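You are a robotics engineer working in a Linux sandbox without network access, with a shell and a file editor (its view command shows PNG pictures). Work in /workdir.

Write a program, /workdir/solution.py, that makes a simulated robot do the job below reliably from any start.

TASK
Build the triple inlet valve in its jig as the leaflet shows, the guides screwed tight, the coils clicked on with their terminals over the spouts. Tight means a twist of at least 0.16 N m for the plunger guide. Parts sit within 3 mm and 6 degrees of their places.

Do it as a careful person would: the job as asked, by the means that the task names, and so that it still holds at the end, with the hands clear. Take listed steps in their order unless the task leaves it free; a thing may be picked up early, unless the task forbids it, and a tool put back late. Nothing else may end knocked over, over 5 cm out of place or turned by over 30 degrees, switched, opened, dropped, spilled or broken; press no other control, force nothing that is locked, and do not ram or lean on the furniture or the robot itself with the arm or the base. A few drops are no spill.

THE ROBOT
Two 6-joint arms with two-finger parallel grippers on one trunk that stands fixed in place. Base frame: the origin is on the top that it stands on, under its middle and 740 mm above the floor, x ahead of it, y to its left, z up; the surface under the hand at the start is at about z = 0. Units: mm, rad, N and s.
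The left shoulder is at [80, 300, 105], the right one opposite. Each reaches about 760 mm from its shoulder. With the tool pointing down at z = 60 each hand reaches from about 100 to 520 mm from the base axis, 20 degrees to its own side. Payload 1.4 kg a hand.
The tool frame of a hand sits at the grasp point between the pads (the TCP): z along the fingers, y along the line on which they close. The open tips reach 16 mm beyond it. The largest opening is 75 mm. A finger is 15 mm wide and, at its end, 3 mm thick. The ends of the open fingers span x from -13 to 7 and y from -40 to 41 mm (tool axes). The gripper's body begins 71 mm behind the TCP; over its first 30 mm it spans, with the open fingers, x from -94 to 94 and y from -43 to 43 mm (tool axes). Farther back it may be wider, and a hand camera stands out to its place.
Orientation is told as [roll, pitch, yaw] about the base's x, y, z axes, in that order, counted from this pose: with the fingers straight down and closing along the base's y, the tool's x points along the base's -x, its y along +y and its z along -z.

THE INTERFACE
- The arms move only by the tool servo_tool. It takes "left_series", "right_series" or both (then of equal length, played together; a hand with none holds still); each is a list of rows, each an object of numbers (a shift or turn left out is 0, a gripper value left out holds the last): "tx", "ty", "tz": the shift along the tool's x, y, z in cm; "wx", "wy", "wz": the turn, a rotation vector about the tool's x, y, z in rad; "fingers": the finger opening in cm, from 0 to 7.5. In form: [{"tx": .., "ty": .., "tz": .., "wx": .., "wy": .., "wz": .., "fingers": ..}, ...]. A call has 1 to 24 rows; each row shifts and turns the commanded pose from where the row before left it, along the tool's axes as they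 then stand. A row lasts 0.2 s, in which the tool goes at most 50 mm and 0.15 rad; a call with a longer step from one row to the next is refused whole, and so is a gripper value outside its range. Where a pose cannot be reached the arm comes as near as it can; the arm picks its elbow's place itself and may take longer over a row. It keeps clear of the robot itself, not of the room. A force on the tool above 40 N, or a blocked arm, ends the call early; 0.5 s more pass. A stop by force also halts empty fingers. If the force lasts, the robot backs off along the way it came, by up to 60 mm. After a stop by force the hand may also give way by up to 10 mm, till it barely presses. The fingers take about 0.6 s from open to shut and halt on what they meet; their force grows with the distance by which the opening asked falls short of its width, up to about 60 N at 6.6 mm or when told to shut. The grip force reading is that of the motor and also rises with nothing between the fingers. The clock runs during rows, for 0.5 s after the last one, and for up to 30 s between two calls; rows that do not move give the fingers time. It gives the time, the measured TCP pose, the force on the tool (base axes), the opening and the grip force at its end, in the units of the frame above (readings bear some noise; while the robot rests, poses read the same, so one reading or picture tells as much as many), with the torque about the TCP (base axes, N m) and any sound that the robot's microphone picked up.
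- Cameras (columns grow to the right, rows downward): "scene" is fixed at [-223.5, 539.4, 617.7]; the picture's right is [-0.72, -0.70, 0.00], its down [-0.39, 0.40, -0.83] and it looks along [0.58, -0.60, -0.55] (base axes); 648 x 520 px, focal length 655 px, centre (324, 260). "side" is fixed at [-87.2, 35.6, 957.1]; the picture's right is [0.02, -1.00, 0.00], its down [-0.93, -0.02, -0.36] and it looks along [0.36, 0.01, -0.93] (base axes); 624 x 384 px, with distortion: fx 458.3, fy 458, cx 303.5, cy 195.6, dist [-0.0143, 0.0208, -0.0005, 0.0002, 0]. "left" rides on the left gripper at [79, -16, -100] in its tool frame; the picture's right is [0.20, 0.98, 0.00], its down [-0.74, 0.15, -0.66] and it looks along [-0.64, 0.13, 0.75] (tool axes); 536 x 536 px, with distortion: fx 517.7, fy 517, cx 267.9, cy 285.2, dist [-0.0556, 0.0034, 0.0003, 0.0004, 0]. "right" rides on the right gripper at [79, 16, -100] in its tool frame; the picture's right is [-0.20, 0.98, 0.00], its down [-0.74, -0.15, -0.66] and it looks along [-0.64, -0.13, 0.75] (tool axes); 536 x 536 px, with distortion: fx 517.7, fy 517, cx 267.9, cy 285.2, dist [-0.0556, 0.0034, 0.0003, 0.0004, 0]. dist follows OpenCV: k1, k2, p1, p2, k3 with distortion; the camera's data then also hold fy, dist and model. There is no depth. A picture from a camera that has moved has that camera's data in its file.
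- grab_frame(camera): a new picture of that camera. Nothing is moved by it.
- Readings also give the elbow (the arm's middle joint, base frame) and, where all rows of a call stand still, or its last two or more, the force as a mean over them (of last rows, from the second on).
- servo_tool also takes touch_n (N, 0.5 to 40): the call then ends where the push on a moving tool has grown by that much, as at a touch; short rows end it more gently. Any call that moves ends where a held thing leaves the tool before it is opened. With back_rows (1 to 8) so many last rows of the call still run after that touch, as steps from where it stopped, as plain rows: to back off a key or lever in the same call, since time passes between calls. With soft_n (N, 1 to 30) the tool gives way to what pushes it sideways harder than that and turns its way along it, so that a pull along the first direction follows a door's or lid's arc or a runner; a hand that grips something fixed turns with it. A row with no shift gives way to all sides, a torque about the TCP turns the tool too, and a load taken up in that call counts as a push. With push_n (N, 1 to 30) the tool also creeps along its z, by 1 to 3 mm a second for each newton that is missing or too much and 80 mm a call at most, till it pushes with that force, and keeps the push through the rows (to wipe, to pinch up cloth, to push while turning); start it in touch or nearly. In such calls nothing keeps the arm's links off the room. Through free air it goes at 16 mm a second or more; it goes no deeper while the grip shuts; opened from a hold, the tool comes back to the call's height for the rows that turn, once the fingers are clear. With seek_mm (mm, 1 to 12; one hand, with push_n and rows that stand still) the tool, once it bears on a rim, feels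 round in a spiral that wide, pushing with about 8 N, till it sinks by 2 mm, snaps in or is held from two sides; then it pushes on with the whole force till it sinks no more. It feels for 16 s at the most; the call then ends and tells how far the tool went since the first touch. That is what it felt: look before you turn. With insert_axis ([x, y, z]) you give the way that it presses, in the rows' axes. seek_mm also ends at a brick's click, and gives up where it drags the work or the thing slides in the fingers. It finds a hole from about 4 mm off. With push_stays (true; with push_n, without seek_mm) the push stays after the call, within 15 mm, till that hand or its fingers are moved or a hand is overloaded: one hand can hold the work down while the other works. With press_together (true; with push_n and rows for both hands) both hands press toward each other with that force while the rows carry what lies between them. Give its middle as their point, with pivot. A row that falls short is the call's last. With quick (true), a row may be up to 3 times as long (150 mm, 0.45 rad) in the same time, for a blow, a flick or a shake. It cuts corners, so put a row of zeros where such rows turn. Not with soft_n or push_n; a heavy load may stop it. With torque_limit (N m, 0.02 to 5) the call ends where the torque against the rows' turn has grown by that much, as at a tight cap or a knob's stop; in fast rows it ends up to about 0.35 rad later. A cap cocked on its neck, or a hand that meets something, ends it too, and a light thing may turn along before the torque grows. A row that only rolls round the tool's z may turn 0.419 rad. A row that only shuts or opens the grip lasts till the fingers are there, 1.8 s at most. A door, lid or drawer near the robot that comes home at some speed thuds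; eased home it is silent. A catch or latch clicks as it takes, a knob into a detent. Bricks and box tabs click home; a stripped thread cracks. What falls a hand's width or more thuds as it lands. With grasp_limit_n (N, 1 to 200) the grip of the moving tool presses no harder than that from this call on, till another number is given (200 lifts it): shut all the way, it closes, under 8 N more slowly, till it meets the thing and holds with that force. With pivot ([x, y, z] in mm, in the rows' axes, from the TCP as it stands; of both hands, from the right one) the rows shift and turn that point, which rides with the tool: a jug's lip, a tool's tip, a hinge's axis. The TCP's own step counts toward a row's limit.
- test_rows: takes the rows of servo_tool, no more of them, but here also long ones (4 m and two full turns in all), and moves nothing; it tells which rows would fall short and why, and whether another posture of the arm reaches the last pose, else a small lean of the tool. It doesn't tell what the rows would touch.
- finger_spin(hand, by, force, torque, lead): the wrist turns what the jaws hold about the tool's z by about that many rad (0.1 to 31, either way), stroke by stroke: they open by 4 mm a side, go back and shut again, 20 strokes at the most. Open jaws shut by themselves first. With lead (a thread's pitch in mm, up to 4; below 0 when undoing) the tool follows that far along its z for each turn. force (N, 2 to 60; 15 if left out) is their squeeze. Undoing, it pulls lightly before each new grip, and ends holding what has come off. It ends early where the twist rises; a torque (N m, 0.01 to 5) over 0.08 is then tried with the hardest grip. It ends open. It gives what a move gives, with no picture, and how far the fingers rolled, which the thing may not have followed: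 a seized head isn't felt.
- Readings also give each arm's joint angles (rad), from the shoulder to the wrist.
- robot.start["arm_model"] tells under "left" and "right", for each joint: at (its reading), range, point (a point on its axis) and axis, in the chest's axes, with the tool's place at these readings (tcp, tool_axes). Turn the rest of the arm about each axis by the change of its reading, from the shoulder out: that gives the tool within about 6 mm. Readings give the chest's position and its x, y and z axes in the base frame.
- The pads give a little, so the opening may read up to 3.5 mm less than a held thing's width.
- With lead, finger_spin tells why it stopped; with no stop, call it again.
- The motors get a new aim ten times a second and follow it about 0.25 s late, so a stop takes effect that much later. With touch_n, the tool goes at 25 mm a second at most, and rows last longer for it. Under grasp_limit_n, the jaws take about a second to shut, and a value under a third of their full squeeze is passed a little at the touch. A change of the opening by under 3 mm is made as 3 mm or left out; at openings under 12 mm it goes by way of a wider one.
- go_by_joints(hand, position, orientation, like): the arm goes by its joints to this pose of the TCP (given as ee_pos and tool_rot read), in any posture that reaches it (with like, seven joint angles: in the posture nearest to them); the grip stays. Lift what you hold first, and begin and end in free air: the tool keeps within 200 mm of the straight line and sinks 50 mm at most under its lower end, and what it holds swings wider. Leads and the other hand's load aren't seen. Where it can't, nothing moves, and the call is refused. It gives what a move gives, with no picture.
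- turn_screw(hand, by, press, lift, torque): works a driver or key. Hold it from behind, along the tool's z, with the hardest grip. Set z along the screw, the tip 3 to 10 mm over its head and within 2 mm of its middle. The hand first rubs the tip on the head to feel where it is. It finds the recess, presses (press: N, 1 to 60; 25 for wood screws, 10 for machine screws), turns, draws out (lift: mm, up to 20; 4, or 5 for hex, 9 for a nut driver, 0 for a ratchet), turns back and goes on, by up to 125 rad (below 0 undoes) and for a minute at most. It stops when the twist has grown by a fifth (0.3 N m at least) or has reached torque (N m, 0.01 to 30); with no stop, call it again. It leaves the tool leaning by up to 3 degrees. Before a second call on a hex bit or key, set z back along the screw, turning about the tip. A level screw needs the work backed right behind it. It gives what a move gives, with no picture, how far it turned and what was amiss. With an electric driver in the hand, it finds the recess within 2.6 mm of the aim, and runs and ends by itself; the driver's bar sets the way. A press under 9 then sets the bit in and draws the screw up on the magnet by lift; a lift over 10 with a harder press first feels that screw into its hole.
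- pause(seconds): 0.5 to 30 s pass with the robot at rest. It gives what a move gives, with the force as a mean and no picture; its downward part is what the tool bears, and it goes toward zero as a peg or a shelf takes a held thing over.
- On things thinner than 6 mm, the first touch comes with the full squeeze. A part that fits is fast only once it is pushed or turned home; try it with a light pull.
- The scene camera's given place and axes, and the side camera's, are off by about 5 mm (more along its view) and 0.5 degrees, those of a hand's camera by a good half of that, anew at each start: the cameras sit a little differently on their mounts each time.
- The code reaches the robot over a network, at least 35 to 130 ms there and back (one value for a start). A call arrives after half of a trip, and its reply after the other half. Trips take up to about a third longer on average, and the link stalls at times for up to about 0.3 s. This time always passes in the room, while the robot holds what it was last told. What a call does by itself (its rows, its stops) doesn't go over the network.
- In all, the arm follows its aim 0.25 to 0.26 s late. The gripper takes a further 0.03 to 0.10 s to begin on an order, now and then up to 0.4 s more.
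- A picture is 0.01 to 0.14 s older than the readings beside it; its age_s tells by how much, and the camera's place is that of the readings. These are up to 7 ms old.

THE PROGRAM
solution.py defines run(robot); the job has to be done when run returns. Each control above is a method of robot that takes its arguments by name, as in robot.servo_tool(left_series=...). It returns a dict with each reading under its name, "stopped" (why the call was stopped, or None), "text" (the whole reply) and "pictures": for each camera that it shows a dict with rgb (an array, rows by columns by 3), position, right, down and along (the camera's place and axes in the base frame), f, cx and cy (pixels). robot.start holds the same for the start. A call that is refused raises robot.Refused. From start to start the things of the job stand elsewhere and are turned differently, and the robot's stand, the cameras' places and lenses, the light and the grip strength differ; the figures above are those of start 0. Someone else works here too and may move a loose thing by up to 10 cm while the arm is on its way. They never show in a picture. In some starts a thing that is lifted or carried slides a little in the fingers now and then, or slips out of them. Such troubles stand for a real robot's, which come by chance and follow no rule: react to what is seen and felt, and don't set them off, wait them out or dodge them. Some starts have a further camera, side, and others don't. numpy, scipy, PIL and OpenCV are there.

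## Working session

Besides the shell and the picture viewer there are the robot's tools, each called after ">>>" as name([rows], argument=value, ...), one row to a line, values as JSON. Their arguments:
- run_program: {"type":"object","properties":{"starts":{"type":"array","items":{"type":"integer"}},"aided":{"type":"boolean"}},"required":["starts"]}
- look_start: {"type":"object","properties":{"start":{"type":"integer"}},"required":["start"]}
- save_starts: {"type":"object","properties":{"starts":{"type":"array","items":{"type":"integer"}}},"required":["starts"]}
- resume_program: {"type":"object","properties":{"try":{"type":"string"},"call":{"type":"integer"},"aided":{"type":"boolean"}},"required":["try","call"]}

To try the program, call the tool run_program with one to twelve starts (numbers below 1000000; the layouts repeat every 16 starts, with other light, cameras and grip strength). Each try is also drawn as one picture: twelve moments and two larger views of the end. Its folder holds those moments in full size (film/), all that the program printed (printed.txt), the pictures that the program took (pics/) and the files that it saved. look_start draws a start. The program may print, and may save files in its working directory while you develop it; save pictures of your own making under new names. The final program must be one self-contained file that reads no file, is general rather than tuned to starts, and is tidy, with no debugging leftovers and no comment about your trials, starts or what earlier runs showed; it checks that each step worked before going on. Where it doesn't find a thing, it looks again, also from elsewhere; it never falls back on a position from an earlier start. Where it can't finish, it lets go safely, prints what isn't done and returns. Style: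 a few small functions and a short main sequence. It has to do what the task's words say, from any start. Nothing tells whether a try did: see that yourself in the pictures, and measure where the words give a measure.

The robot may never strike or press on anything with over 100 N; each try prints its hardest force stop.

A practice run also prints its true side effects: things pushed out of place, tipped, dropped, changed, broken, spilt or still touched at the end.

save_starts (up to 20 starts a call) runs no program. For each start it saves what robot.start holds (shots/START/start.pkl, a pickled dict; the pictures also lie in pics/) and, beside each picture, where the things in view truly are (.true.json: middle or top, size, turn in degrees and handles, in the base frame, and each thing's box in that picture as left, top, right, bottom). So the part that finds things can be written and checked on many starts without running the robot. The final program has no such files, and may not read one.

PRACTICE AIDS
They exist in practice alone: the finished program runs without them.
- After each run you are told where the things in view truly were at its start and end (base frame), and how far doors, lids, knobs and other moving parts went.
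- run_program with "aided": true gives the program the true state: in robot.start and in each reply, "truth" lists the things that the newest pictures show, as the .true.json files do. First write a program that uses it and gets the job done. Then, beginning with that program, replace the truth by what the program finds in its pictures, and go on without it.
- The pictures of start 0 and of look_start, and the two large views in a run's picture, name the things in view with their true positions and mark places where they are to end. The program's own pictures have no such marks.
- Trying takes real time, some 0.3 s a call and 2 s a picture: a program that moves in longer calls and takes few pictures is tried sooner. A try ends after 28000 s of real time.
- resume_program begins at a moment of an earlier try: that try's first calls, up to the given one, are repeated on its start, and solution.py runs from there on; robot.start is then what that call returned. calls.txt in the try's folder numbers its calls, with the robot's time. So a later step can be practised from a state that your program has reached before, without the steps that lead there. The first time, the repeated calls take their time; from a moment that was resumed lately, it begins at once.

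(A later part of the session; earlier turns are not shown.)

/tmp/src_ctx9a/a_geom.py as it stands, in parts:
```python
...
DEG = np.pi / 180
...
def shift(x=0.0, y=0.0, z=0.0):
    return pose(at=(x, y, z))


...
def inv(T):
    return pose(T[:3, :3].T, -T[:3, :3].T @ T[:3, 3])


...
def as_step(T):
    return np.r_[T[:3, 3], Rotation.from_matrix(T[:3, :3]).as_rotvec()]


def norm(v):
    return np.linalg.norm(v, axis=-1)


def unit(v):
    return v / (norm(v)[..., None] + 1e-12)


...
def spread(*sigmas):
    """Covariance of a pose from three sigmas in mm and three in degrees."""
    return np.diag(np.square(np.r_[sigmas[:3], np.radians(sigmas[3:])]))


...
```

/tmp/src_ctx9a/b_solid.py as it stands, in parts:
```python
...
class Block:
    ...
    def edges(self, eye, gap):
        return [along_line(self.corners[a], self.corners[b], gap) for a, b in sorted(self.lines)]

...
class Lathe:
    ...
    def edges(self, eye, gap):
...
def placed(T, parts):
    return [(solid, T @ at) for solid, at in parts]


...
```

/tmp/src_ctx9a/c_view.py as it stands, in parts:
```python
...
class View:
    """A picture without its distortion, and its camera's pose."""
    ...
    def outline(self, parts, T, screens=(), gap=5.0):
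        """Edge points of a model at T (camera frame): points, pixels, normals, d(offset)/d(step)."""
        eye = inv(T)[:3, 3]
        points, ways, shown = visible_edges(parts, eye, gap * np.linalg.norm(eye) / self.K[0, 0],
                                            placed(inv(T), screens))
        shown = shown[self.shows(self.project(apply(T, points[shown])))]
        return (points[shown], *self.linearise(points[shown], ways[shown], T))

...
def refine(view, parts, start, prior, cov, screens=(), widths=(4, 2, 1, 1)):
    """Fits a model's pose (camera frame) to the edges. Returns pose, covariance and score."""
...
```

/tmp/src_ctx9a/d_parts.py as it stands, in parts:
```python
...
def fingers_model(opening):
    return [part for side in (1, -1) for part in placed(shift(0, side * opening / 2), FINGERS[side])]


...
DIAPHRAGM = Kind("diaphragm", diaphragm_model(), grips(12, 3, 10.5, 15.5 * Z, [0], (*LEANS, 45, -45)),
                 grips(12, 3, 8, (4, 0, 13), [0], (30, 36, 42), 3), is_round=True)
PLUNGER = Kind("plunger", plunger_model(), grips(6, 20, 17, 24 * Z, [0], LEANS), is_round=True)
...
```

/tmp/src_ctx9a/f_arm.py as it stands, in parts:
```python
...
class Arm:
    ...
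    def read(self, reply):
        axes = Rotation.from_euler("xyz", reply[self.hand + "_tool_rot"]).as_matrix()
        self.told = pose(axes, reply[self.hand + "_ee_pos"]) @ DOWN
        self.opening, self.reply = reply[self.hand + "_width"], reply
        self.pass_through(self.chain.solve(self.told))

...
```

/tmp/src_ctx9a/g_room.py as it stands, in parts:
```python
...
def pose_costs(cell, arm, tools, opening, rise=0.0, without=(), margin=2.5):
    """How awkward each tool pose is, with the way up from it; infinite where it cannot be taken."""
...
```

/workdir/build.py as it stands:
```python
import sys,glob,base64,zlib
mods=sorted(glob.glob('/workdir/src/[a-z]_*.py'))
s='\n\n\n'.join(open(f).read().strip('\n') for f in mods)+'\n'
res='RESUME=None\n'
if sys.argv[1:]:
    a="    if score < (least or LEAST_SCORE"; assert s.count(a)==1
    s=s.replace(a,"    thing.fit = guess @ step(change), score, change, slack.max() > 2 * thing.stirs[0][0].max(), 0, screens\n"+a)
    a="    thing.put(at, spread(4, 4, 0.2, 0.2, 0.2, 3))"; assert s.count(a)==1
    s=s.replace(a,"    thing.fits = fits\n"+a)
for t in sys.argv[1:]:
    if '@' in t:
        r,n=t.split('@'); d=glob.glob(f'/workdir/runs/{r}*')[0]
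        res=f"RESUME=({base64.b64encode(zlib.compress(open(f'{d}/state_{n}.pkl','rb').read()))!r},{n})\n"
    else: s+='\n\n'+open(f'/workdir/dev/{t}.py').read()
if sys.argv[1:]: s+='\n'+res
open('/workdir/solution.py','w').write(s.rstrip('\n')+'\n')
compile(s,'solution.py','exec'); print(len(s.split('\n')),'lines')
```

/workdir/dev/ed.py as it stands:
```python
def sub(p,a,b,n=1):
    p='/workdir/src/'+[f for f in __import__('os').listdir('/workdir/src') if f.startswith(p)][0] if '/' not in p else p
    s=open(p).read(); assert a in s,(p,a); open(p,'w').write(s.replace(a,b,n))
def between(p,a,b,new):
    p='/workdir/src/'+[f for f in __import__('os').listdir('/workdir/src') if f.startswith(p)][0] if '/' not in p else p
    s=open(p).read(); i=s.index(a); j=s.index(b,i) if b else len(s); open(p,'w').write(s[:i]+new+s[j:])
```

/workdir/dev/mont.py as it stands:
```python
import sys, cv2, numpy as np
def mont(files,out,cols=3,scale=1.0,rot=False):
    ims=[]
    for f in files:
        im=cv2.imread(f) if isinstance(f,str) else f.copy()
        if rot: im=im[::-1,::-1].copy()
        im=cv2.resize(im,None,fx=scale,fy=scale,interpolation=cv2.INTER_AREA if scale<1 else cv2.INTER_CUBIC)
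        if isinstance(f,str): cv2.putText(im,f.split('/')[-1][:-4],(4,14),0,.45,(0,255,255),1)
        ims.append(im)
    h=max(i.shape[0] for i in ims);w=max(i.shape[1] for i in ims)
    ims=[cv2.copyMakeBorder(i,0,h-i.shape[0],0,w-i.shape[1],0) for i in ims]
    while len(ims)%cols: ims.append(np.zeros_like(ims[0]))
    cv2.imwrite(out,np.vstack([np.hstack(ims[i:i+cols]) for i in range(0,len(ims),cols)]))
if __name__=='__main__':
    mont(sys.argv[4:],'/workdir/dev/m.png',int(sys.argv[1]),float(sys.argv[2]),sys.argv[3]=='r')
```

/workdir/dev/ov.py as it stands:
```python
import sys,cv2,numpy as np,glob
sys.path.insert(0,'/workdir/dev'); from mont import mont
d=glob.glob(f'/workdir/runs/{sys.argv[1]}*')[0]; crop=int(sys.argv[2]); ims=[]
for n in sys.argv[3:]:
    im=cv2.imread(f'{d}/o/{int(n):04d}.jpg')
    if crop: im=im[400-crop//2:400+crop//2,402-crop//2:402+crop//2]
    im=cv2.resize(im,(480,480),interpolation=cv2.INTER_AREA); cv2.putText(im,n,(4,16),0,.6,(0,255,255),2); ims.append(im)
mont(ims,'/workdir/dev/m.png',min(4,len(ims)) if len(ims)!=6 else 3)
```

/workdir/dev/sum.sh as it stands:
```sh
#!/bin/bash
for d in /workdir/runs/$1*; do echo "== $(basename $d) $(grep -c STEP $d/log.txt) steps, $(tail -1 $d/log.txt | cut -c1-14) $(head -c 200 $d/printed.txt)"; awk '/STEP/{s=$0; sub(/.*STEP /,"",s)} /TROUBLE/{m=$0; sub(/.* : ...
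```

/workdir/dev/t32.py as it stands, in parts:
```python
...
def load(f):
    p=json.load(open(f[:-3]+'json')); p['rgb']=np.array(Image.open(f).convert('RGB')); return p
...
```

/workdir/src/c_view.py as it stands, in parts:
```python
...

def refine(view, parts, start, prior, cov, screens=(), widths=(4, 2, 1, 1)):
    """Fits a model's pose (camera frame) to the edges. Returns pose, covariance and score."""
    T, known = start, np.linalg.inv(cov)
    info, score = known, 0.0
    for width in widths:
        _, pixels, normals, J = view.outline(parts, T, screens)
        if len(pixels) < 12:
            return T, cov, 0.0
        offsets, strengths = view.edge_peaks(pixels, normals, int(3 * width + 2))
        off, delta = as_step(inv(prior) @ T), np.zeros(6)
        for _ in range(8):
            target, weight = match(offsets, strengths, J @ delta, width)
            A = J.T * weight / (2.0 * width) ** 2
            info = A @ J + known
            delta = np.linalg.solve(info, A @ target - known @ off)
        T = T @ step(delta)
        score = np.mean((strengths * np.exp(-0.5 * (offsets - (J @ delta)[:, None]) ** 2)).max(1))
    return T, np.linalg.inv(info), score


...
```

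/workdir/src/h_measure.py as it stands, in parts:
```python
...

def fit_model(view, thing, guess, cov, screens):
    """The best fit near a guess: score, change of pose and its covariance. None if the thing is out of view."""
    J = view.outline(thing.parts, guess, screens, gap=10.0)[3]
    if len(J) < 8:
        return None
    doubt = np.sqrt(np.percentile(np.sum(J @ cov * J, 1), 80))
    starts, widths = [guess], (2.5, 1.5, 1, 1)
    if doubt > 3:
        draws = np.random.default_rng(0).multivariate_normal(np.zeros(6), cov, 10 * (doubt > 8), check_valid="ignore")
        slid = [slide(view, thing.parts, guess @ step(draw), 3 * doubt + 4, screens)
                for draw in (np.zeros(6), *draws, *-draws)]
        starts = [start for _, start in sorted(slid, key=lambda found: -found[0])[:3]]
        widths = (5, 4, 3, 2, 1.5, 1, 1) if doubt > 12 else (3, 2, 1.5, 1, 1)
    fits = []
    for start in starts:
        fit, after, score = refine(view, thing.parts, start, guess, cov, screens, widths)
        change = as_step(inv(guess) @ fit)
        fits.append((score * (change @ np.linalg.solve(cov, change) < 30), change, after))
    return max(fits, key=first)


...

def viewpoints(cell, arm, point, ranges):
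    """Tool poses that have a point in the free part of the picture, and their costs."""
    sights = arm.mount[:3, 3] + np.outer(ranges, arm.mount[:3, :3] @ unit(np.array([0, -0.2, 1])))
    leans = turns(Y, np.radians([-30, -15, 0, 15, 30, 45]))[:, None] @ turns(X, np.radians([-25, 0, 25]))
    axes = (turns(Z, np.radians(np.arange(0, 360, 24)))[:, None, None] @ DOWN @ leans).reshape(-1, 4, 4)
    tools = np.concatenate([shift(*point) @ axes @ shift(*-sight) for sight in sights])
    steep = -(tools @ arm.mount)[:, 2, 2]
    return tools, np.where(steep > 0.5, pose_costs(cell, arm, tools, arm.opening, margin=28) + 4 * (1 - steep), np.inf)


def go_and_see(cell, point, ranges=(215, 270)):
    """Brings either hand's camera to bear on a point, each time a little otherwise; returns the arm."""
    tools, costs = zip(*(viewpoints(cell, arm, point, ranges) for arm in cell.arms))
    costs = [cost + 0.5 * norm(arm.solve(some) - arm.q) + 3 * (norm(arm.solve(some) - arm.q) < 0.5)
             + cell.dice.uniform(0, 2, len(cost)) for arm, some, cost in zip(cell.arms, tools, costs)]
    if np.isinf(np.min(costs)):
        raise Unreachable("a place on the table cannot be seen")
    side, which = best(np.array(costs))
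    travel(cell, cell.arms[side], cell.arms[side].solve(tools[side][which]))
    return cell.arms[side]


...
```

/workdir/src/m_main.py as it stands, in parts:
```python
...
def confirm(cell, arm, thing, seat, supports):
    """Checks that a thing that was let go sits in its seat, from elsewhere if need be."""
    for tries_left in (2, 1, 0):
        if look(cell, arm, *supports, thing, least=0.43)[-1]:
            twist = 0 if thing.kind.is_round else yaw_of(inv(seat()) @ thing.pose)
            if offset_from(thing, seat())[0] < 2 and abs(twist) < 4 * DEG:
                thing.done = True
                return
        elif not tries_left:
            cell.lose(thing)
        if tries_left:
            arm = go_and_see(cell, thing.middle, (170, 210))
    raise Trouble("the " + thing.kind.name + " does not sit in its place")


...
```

```bash
cd /workdir; dev/sum.sh 045 12 | grep -v "there is no free way\|cannot be seen" | cut -c1-170 | grep -v "^== .* 16 steps.*s\]  *$"; awk '/STEP fit_plunger/{on=1} /STEP fit_guide/{on=0} on' runs/045_start353/log.txt | grep "plunger\|offset\|fingers\|>>" | grep -v "reach_for\|close_on\|fetch\|CHECK" | cut -c1-110
```

```text
[ 493  1171s] fit_guide (0.0,) :: the plunger guide is not where it was
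[ 740  2143s] fit_coil (55.0,) :: the coil is not where it was
[ 547  1488s] screw_guide (0.0,) >> servo_tool {'torque_limit': 0.15} stopped in row 5 (left hand): the held thing left the tool; the commanded pose is now the measured o
[ 545  1396s] fit_guide (55.0,) :: the plunger guide cannot be gripped where it is
[ 713  1899s] screw_guide (55.0,) >> servo_tool {} None left hand out of reach, approached as far as the arm can: row 17 (row 17: joint 4 at its end (1 is at the shoulder
[ 714  1900s] screw_guide (55.0,) :: the hand could not go where it should
[ 741  1996s] screw_guide (55.0,) >> servo_tool {'torque_limit': 0.15} stopped in row 9 (right hand): the held thing left the tool; the commanded pose is now the measured
[ 187   386s] fit_body () >> servo_tool {} stopped in row 9 (left hand): the held thing left the tool; the commanded pose is now the measured one stopped in row 9 (left h
[ 187   386s] fit_body () :: the arm was stopped on its way
[ 598  1351s] fit_guide (0.0,) >> servo_tool {} stopped in row 7 (right hand): the held thing left the tool; the commanded pose is now the measured one stopped in row 7 (
[ 598  1351s] fit_guide (0.0,) :: the hand could not go where it should
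[ 612  1379s] fit_guide (0.0,) :: the plunger guide is not where it was
[ 223   450s] STEP fit_plunger (-55.0,)
[ 223   451s]  pick right plunger@[ 222. -116.   20.]
[ 224   453s]      fingers 21.0 -> 21.1 0.0 crept [-1.09  1.12 -0.81]
[ 228   461s]      see plunger ok s=0.57  (-0.3 -0.1 0.9 0.1 -0.0 0.0)
[ 230   463s]      see plunger ok s=0.56  (-0.4 0.1 -0.1 0.1 0.0 0.0)
[ 232   467s]      see plunger ok s=0.44  (-0.0 -0.5 0.3 -0.2 -0.2 -0.0)
[ 235   471s]      fingers 0 -> 5.1 22.1 crept [ 0.03 -0.02 -0.31]
[ 237   474s]     see plunger* ok s=0.50  (0.1 0.4 -0.6 0.5 0.1 0.0)
[ 240   480s]    see plunger* ok s=0.69  (-0.1 -0.2 0.4 -0.0 -0.1 0.0)
[ 242   483s]    see plunger* ok s=0.64  (-0.1 -0.2 0.3 -0.1 0.1 0.0)
[ 242   484s]     offset [ 1.03 -1.08 14.62] yaw 0.0
[ 247   491s]    see plunger* ok s=0.68  (-0.1 -0.1 0.1 -0.2 0.1 0.0)
[ 247   491s]     offset [-0.92  0.44 11.13] yaw -0.2
[ 250   495s]    see plunger* ok s=0.69  (-0.1 -0.1 0.2 -0.1 0.1 0.0)
[ 250   496s]     offset [ 0.06 -0.4  11.22] yaw -0.9
[ 251   499s]     offset [0.64 0.21 6.92] yaw -0.4
[ 252   500s]     offset [ 0.3  -0.3   0.97] yaw -0.3
[ 253   502s]    see plunger* ok s=0.48  (-0.0 -0.1 0.1 -0.0 0.0 0.0)
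[ 253   503s]     offset [-0.31 -0.21  0.74] yaw -0.2
[ 254   505s]    fingers 15 -> 15.4 0.0 crept [-0.3  -0.38  0.02]
[ 255   507s] confirm right plunger@[254.  -6.  59.]
[ 256   509s]    see plunger ok s=0.67  (0.0 -0.3 0.1 0.0 0.0 -0.0)
[ 256   509s]     offset [-0.07 -0.2  -0.01] yaw -29.9
[ 256   509s] STEP fit_plunger (0.0,)
[ 256   509s]  pick right plunger@[ 263. -117.   20.]
[ 257   511s]      fingers 21.0 -> 21.1 0.0 crept [0.05 0.06 0.1 ]
[ 260   515s]      see plunger ok s=0.57  (-0.4 -0.1 0.5 0.2 0.3 0.0)
[ 262   518s]      see plunger ok s=0.63  (-0.1 -0.2 0.3 0.0 -0.1 -0.0)
[ 264   521s]      see plunger ok s=0.41  (-0.1 0.6 -0.3 0.2 0.1 0.0)
[ 265   523s]      fingers 0 -> 5.4 22.0 crept [0.12 0.18 0.2 ]
[ 267   527s]     see plunger* ok s=0.45  (-0.2 0.6 -0.1 0.6 0.4 -0.2)
[ 270   534s]    see plunger* ok s=0.69  (0.2 -0.4 0.1 -0.4 -0.2 0.2)
[ 272   538s]    see plunger* ok s=0.65  (0.1 -0.1 -0.1 -0.1 -0.1 0.1)
[ 272   539s]     offset [-0.7   0.14 12.82] yaw 0.2
[ 279   548s]    see plunger* ok s=0.64  (-0.0 -0.1 0.1 -0.1 0.0 0.0)
[ 279   549s]     offset [ 0.14  0.02 12.18] yaw 1.1
[ 280   552s]     offset [-0.66 -0.32  4.31] yaw 0.3
[ 281   555s]     offset [-0.46 -0.28 -0.29] yaw 0.3
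[ 282   556s]    see plunger* ok s=0.71  (0.1 0.1 -0.2 -0.0 -0.0 0.0)
[ 282   557s]     offset [-0.32 -0.11 -0.38] yaw 0.3
[ 283   560s]    fingers 15 -> 15.4 0.1 crept [-0.06 -0.12 -0.19]
[ 284   562s] confirm right plunger@[254.  49.  59.]
[ 285   564s]    see plunger ok s=0.67  (-0.1 0.2 -0.6 0.0 0.0 -0.0)
[ 285   564s]     offset [-0.05  0.11 -0.02] yaw -0.1
[ 285   564s] STEP fit_plunger (55.0,)
[ 285   564s]  pick right plunger@[ 302. -117.   20.]
[ 286   566s]      fingers 21.0 -> 21.4 0.0 crept [0.04 0.08 0.2 ]
[ 289   570s]      see plunger ok s=0.52  (-0.2 -1.1 -0.2 0.2 -0.1 -0.0)
[ 291   573s]      see plunger ok s=0.51  (-0.6 -0.1 0.5 0.3 0.3 0.0)
[ 293   575s]      see plunger ok s=0.42  (0.2 -0.2 -0.1 0.0 -0.1 -0.0)
[ 295   579s]      fingers 0 -> 5.4 23.2 crept [-0.02 -0.02  0.1 ]
[ 297   583s]     see plunger* ok s=0.54 WIDE (8.2 12.6 -0.8 22.9 -13.8 0.1)
[ 300   592s]    see plunger* ok s=0.57  (1.2 -1.1 -3.5 -1.1 -1.2 -0.4)
[ 302   595s]    see plunger* ok s=0.68  (0.5 -0.3 -2.4 -0.2 -0.4 -0.1)
[ 302   596s]     offset [-0.12 -0.67 11.13] yaw 0.1
[ 304   599s]    see plunger* ok s=0.74  (0.3 -0.1 -1.9 -0.0 -0.1 -0.0)
[ 304   600s]     offset [-0.09  0.15 10.59] yaw 0.1
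[ 305   603s]     offset [ 0.38 -0.64  6.47] yaw -0.0
[ 306   604s]     offset [ 0.53 -0.36  0.61] yaw -0.0
[ 307   606s]    see plunger* ok s=0.68  (0.2 -0.1 -1.8 -0.1 -0.0 0.0)
[ 307   606s]     offset [ 0.25 -0.19  0.14] yaw -0.1
[ 308   609s]    fingers 15 -> 15.4 0.0 crept [-0.06 -0.44  0.09]
[ 309   611s] confirm right plunger@[254. 104.  59.]
[ 310   613s]    see plunger ok s=0.67  (-0.8 0.7 1.6 -0.0 -0.0 -0.0)
[ 310   613s]     offset [-0.   -1.66 -0.01] yaw 120.0
```

```bash
cd /workdir && python3 dev/ov.py 045_start353 360 293 297 300 302 304 307 310 285
```

```text
(no output)
```

View /workdir/dev/m.png

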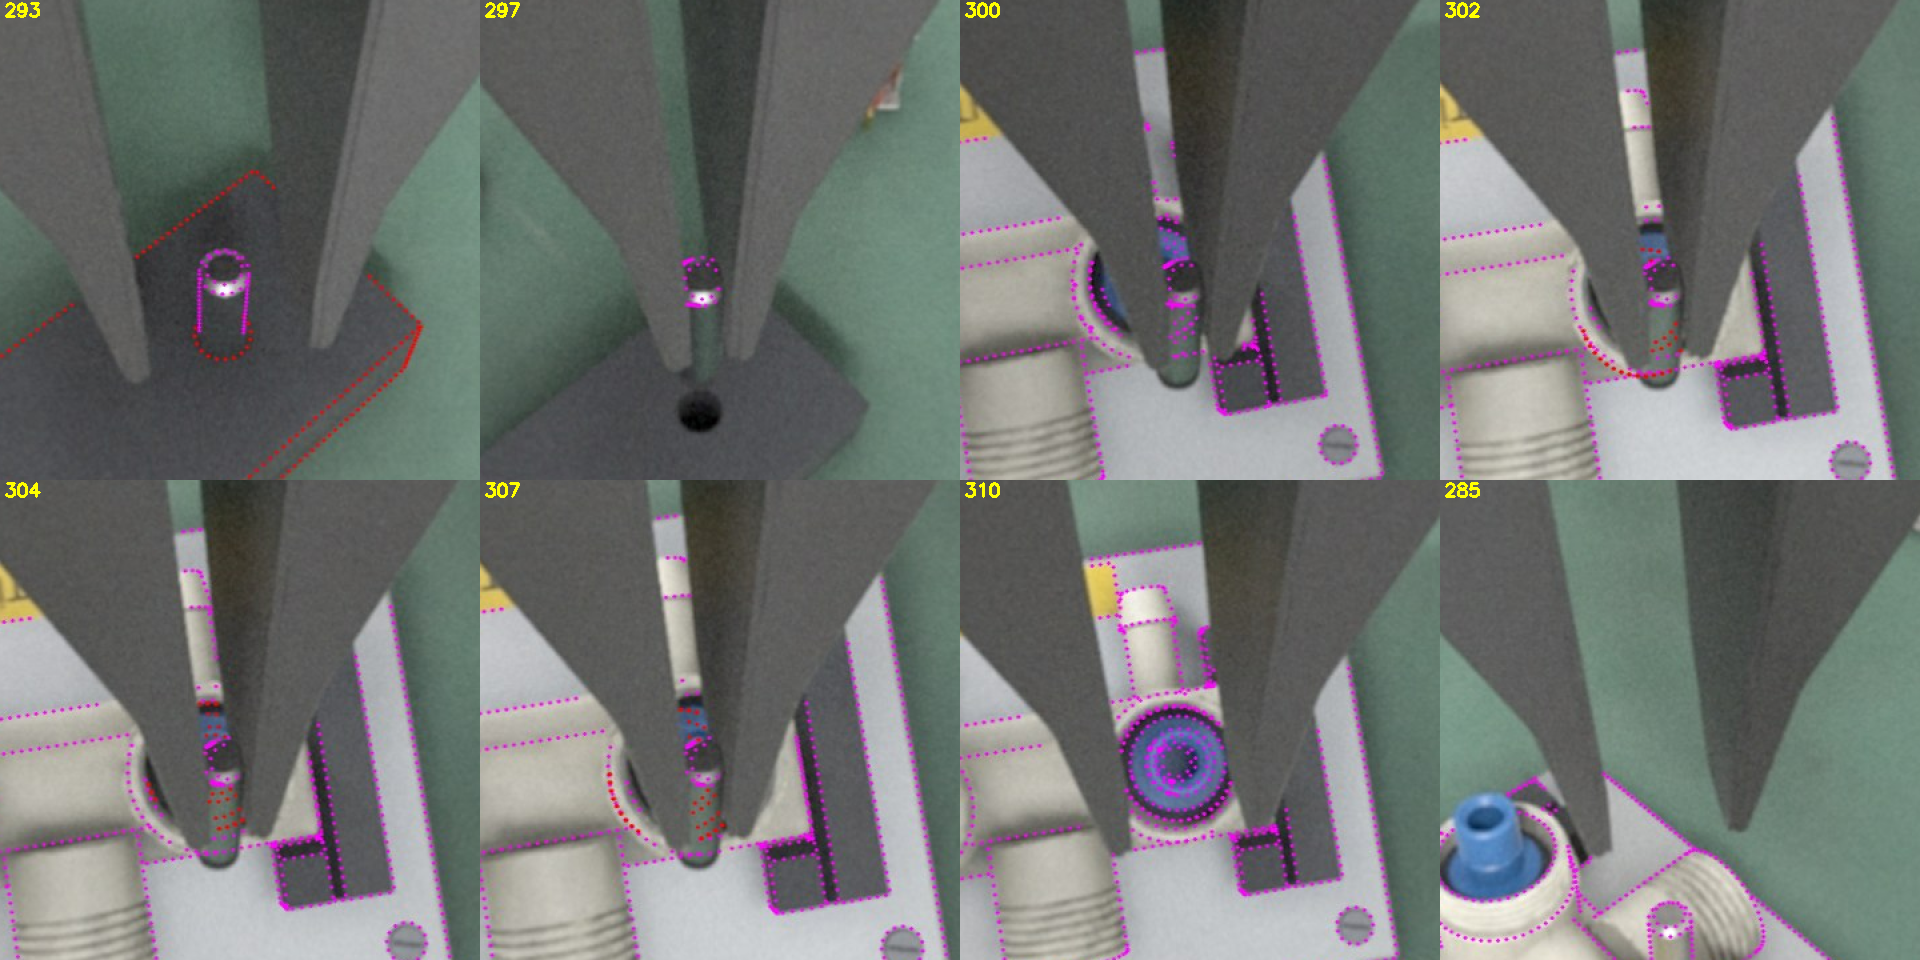

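```bash
cd /workdir && cat > /tmp/e7.py <<'EOF'
exec(open('/workdir/dev/ed.py').read())
sub('c_','''def refine(view, parts, start, prior, cov, screens=(), widths=(4, 2, 1, 1)):
    """Fits a model's pose (camera frame) to the edges. Returns pose, covariance and score."""''','''def refine(view, parts, start, prior, cov, screens=(), widths=(4, 2, 1, 1), due=0):
    """Fits a model's pose (camera frame) to the edges. Returns pose, covariance and score.

    The score is the share of the edge points in view that are matched; at least `due` of them count."""''')
sub('c_','''        score = np.mean((strengths * np.exp(-0.5 * (offsets - (J @ delta)[:, None]) ** 2)).max(1))
''','''        score = (strengths * np.exp(-0.5 * (offsets - (J @ delta)[:, None]) ** 2)).max(1).sum() / max(len(J), due)
''')
sub('h_','''    fits = []
    for start in starts:
        fit, after, score = refine(view, thing.parts, start, guess, cov, screens, widths)
''','''    fits, due = [], 0.9 * len(view.outline(thing.parts, guess, screens)[0]) if thing.holder else 0
    for start in starts:
        fit, after, score = refine(view, thing.parts, start, guess, cov, screens, widths, due)
''')
between('h_','def viewpoints(cell','    sights =','''def slant(cameras, point):
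    """The sine of the angle from the vertical under which cameras see a point."""
    return norm(unit(cameras[..., :3, 3] - point)[..., :2])


def viewpoints(cell, arm, point, ranges, least_slant=0.0):
    """Tool poses that have a point in the free part of the picture, and their costs."""
''')
sub('h_','''    steep = -(tools @ arm.mount)[:, 2, 2]
    return tools, np.where(steep > 0.5, pose_costs(cell, arm, tools, arm.opening, margin=28) + 4 * (1 - steep), np.inf)
''','''    steep = -(tools @ arm.mount)[:, 2, 2]
    costs = pose_costs(cell, arm, tools, arm.opening, margin=28) + 4 * (1 - steep)
    return tools, np.where((steep > 0.5) & (slant(tools @ arm.mount, point) >= least_slant), costs, np.inf)
''')
sub('h_','def go_and_see(cell, point, ranges=(215, 270)):','def go_and_see(cell, point, ranges=(215, 270), least_slant=0.0):')
sub('h_','viewpoints(cell, arm, point, ranges) for arm','viewpoints(cell, arm, point, ranges, least_slant) for arm')
sub('m_','''    """Checks that a thing that was let go sits in its seat, from elsewhere if need be."""
    for tries_left in (2, 1, 0):
''','''    """Checks that a thing that was let go sits in its seat, from elsewhere if need be.

    From straight above, an empty diaphragm looks much like one with its plunger."""
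    if thing.kind is PLUNGER and slant(arm.tool @ arm.mount, thing.middle) < 0.3:
        arm = go_and_see(cell, thing.middle, (170, 210), 0.4)
    for tries_left in (2, 1, 0):
''')
sub('m_','''            arm = go_and_see(cell, thing.middle, (170, 210))
''','''            arm = go_and_see(cell, thing.middle, (170, 210), 0.4)
''')
EOF
python3 /tmp/e7.py; cat > dev/t34.py <<'EOF'
exec(open('/workdir/dev/lib.py').read())
import re
# plunger confirm looks: slant, score, and what an absent plunger would score (neighbouring empty diaphragm)
rows=[]
for d in sorted(glob.glob('/workdir/runs/04[345]_*')):
    L=open(d+'/log.txt').read().split('\n')
    for i,l in enumerate(L):
        if re.search(r'confirm \w+ plunger@',l):
            m=next(x for x in L[i+1:] if 'see plunger' in x); n=int(m[1:5])
            try: p=pickle.load(open(f'{d}/o/{n:04d}.pkl','rb'))
            except: continue
            f=[x for x in p['fits'] if x[0]=='plunger']
            if not f: continue
            eye=inv(f[-1][3])[:3,3]-15*Z; rows.append((norm(unit(eye)[:2]),f[-1][4],d[-12:],n))
rows.sort(); S=np.array([r[:2] for r in rows]); print(len(S),'slants',np.percentile(S[:,0],[0,5,10,25,50,75,100]))
for lo,hi in ((0,.15),(.15,.3),(.3,.45),(.45,1)):
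    s=S[(S[:,0]>=lo)&(S[:,0]<hi),1]; print(lo,hi,len(s),np.percentile(s,[0,10,50,100]) if len(s) else '')
# absent plunger scores: pictures that confirm a diaphragm
out=[]
for d in sorted(glob.glob('/workdir/runs/04[45]_*')):
    L=open(d+'/log.txt').read().split('\n')
    for i,l in enumerate(L):
        if re.search(r'confirm \w+ diaphragm@',l):
            n=int(next(x for x in L[i+1:] if 'see diaph' in x)[1:5]); p=pickle.load(open(f'{d}/o/{n:04d}.pkl','rb'))
            v=View(dict(p['pic'],rgb=cv2.imdecode(p['pic']['rgb'],1))); D=[x for x in p['fits'] if x[0]=='diaphragm'][-1][3]; T=D@shift(z=10)
            scr=placed(D,DIAPHRAGM.parts)+placed(inv(p['mount']),fingers_model(p['opening']))
            fit,_,s=refine(v,PLUNGER.parts,T,T,spread(.9,.9,.3,.3,.3,.3),scr,(3,2,1.5,1,1)); out.append((norm(unit(inv(T)[:3,3]-15*Z)[:2]),s))
S=np.array(out)
for lo,hi in ((0,.15),(.15,.3),(.3,.45),(.45,1)):
    s=S[(S[:,0]>=lo)&(S[:,0]<hi),1]; print('absent',lo,hi,len(s),np.sort(s)[::-1][:6] if len(s) else '')
p=pickle.load(open('/workdir/runs/045_start353/o/0297.pkl','rb')); v=View(dict(p['pic'],rgb=cv2.imdecode(p['pic']['rgb'],1)))
scr=placed(inv(p['mount']),fingers_model(p['opening']-1)+fingers_model(p['opening']+3))
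good=pickle.load(open('/workdir/runs/045_start353/o/0267.pkl','rb'))['fits'][0][3]
print('points wrong/right',len(v.outline(PLUNGER.parts,p['fits'][0][3],scr)[0]),len(v.outline(PLUNGER.parts,good,scr)[0]),'right pose scores',refine(v,PLUNGER.parts,good,good,spread(.8,.8,.8,1.5,1.5,2),scr,(3,2,1.5,1,1))[2])
EOF
python3 dev/t34.py
```

```text
87 slants [0.04 0.37 0.45 0.46 0.47 0.48 0.6 ]
0 0.15 1 [0.67 0.67 0.67 0.67]
0.15 0.3 0 
0.3 0.45 9 [0.27 0.48 0.72 0.76]
0.45 1 77 [0.43 0.65 0.71 0.81]
absent 0 0.15 0 
absent 0.15 0.3 1 [0.48]
absent 0.3 0.45 7 [0.36 0.35 0.34 0.34 0.33 0.31]
absent 0.45 1 61 [0.33 0.32 0.3  0.29 0.28 0.28]
points wrong/right 38 45 right pose scores 0.3835192921215542
```

```bash
cd /workdir && cp /tmp/src_ctx9a/c_view.py src/c_view.py && cat > /tmp/e8.py <<'EOF'
exec(open('/workdir/dev/ed.py').read())
sub('h_','''    fits, due = [], 0.9 * len(view.outline(thing.parts, guess, screens)[0]) if thing.holder else 0
    for start in starts:
        fit, after, score = refine(view, thing.parts, start, guess, cov, screens, widths, due)
        change = as_step(inv(guess) @ fit)
''','''    fits = []
    for start in starts:
        fit, after, score = refine(view, thing.parts, start, guess, cov, screens, widths)
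        change = as_step(inv(guess) @ fit)
        if thing.holder and norm(change[3:]) > 5 * DEG:
            score *= min(1, 1.1 * extent(view, thing.parts, fit, screens) / extent(view, thing.parts, guess, screens))
''')
sub('h_','''def fit_model(view''','''def extent(view, parts, T, screens):
    """Through how many little squares of the picture a model's edges run; a fit gains nothing by hiding them."""
    return len(np.unique(view.outline(parts, T, screens, gap=3.0)[1] // 6, axis=0))


def fit_model(view''')
EOF
python3 /tmp/e8.py; cat > dev/t35.py <<'EOF'
exec(open('/workdir/dev/lib.py').read())
import re
p=pickle.load(open('/workdir/runs/045_start353/o/0297.pkl','rb')); v=View(dict(p['pic'],rgb=cv2.imdecode(p['pic']['rgb'],1)))
scr=placed(inv(p['mount']),fingers_model(p['opening']-1)+fingers_model(p['opening']+3))
good=pickle.load(open('/workdir/runs/045_start353/o/0267.pkl','rb'))['fits'][0][3]
print(extent(v,PLUNGER.parts,p['fits'][0][3],scr),extent(v,PLUNGER.parts,good,scr))
for d in sorted(glob.glob('/workdir/runs/039_*')+glob.glob('/workdir/runs/04[1345]_*')):
    for l in open(d+'/log.txt'):
        m=re.search(r'see (.*)\* ok s=([\d.]+) (?:WIDE)? ?\((.*)\)',l)
        if m:
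            c=np.array(m[3].split(),float)
            if norm(c[3:5])>9: print(d[-12:],l[:6],m[1],m[2],c)
EOF
python3 dev/t35.py | cut -c1-100 | tail -30
```

```text
16 31
045_start353 [ 297  plunger 0.54 [  8.2  12.6  -0.8  22.9 -13.8   0.1]
```

```bash
cd /workdir && python3 build.py x_log x_full && rm -rf /tmp/src_ctx9b && cp -r src /tmp/src_ctx9b && rm -rf runs/0[0-2]*/pics runs/0[0-2]*/o runs/03[0-7]*/pics; du -sh runs
```

```text
2060 lines
6.6G	runs
```

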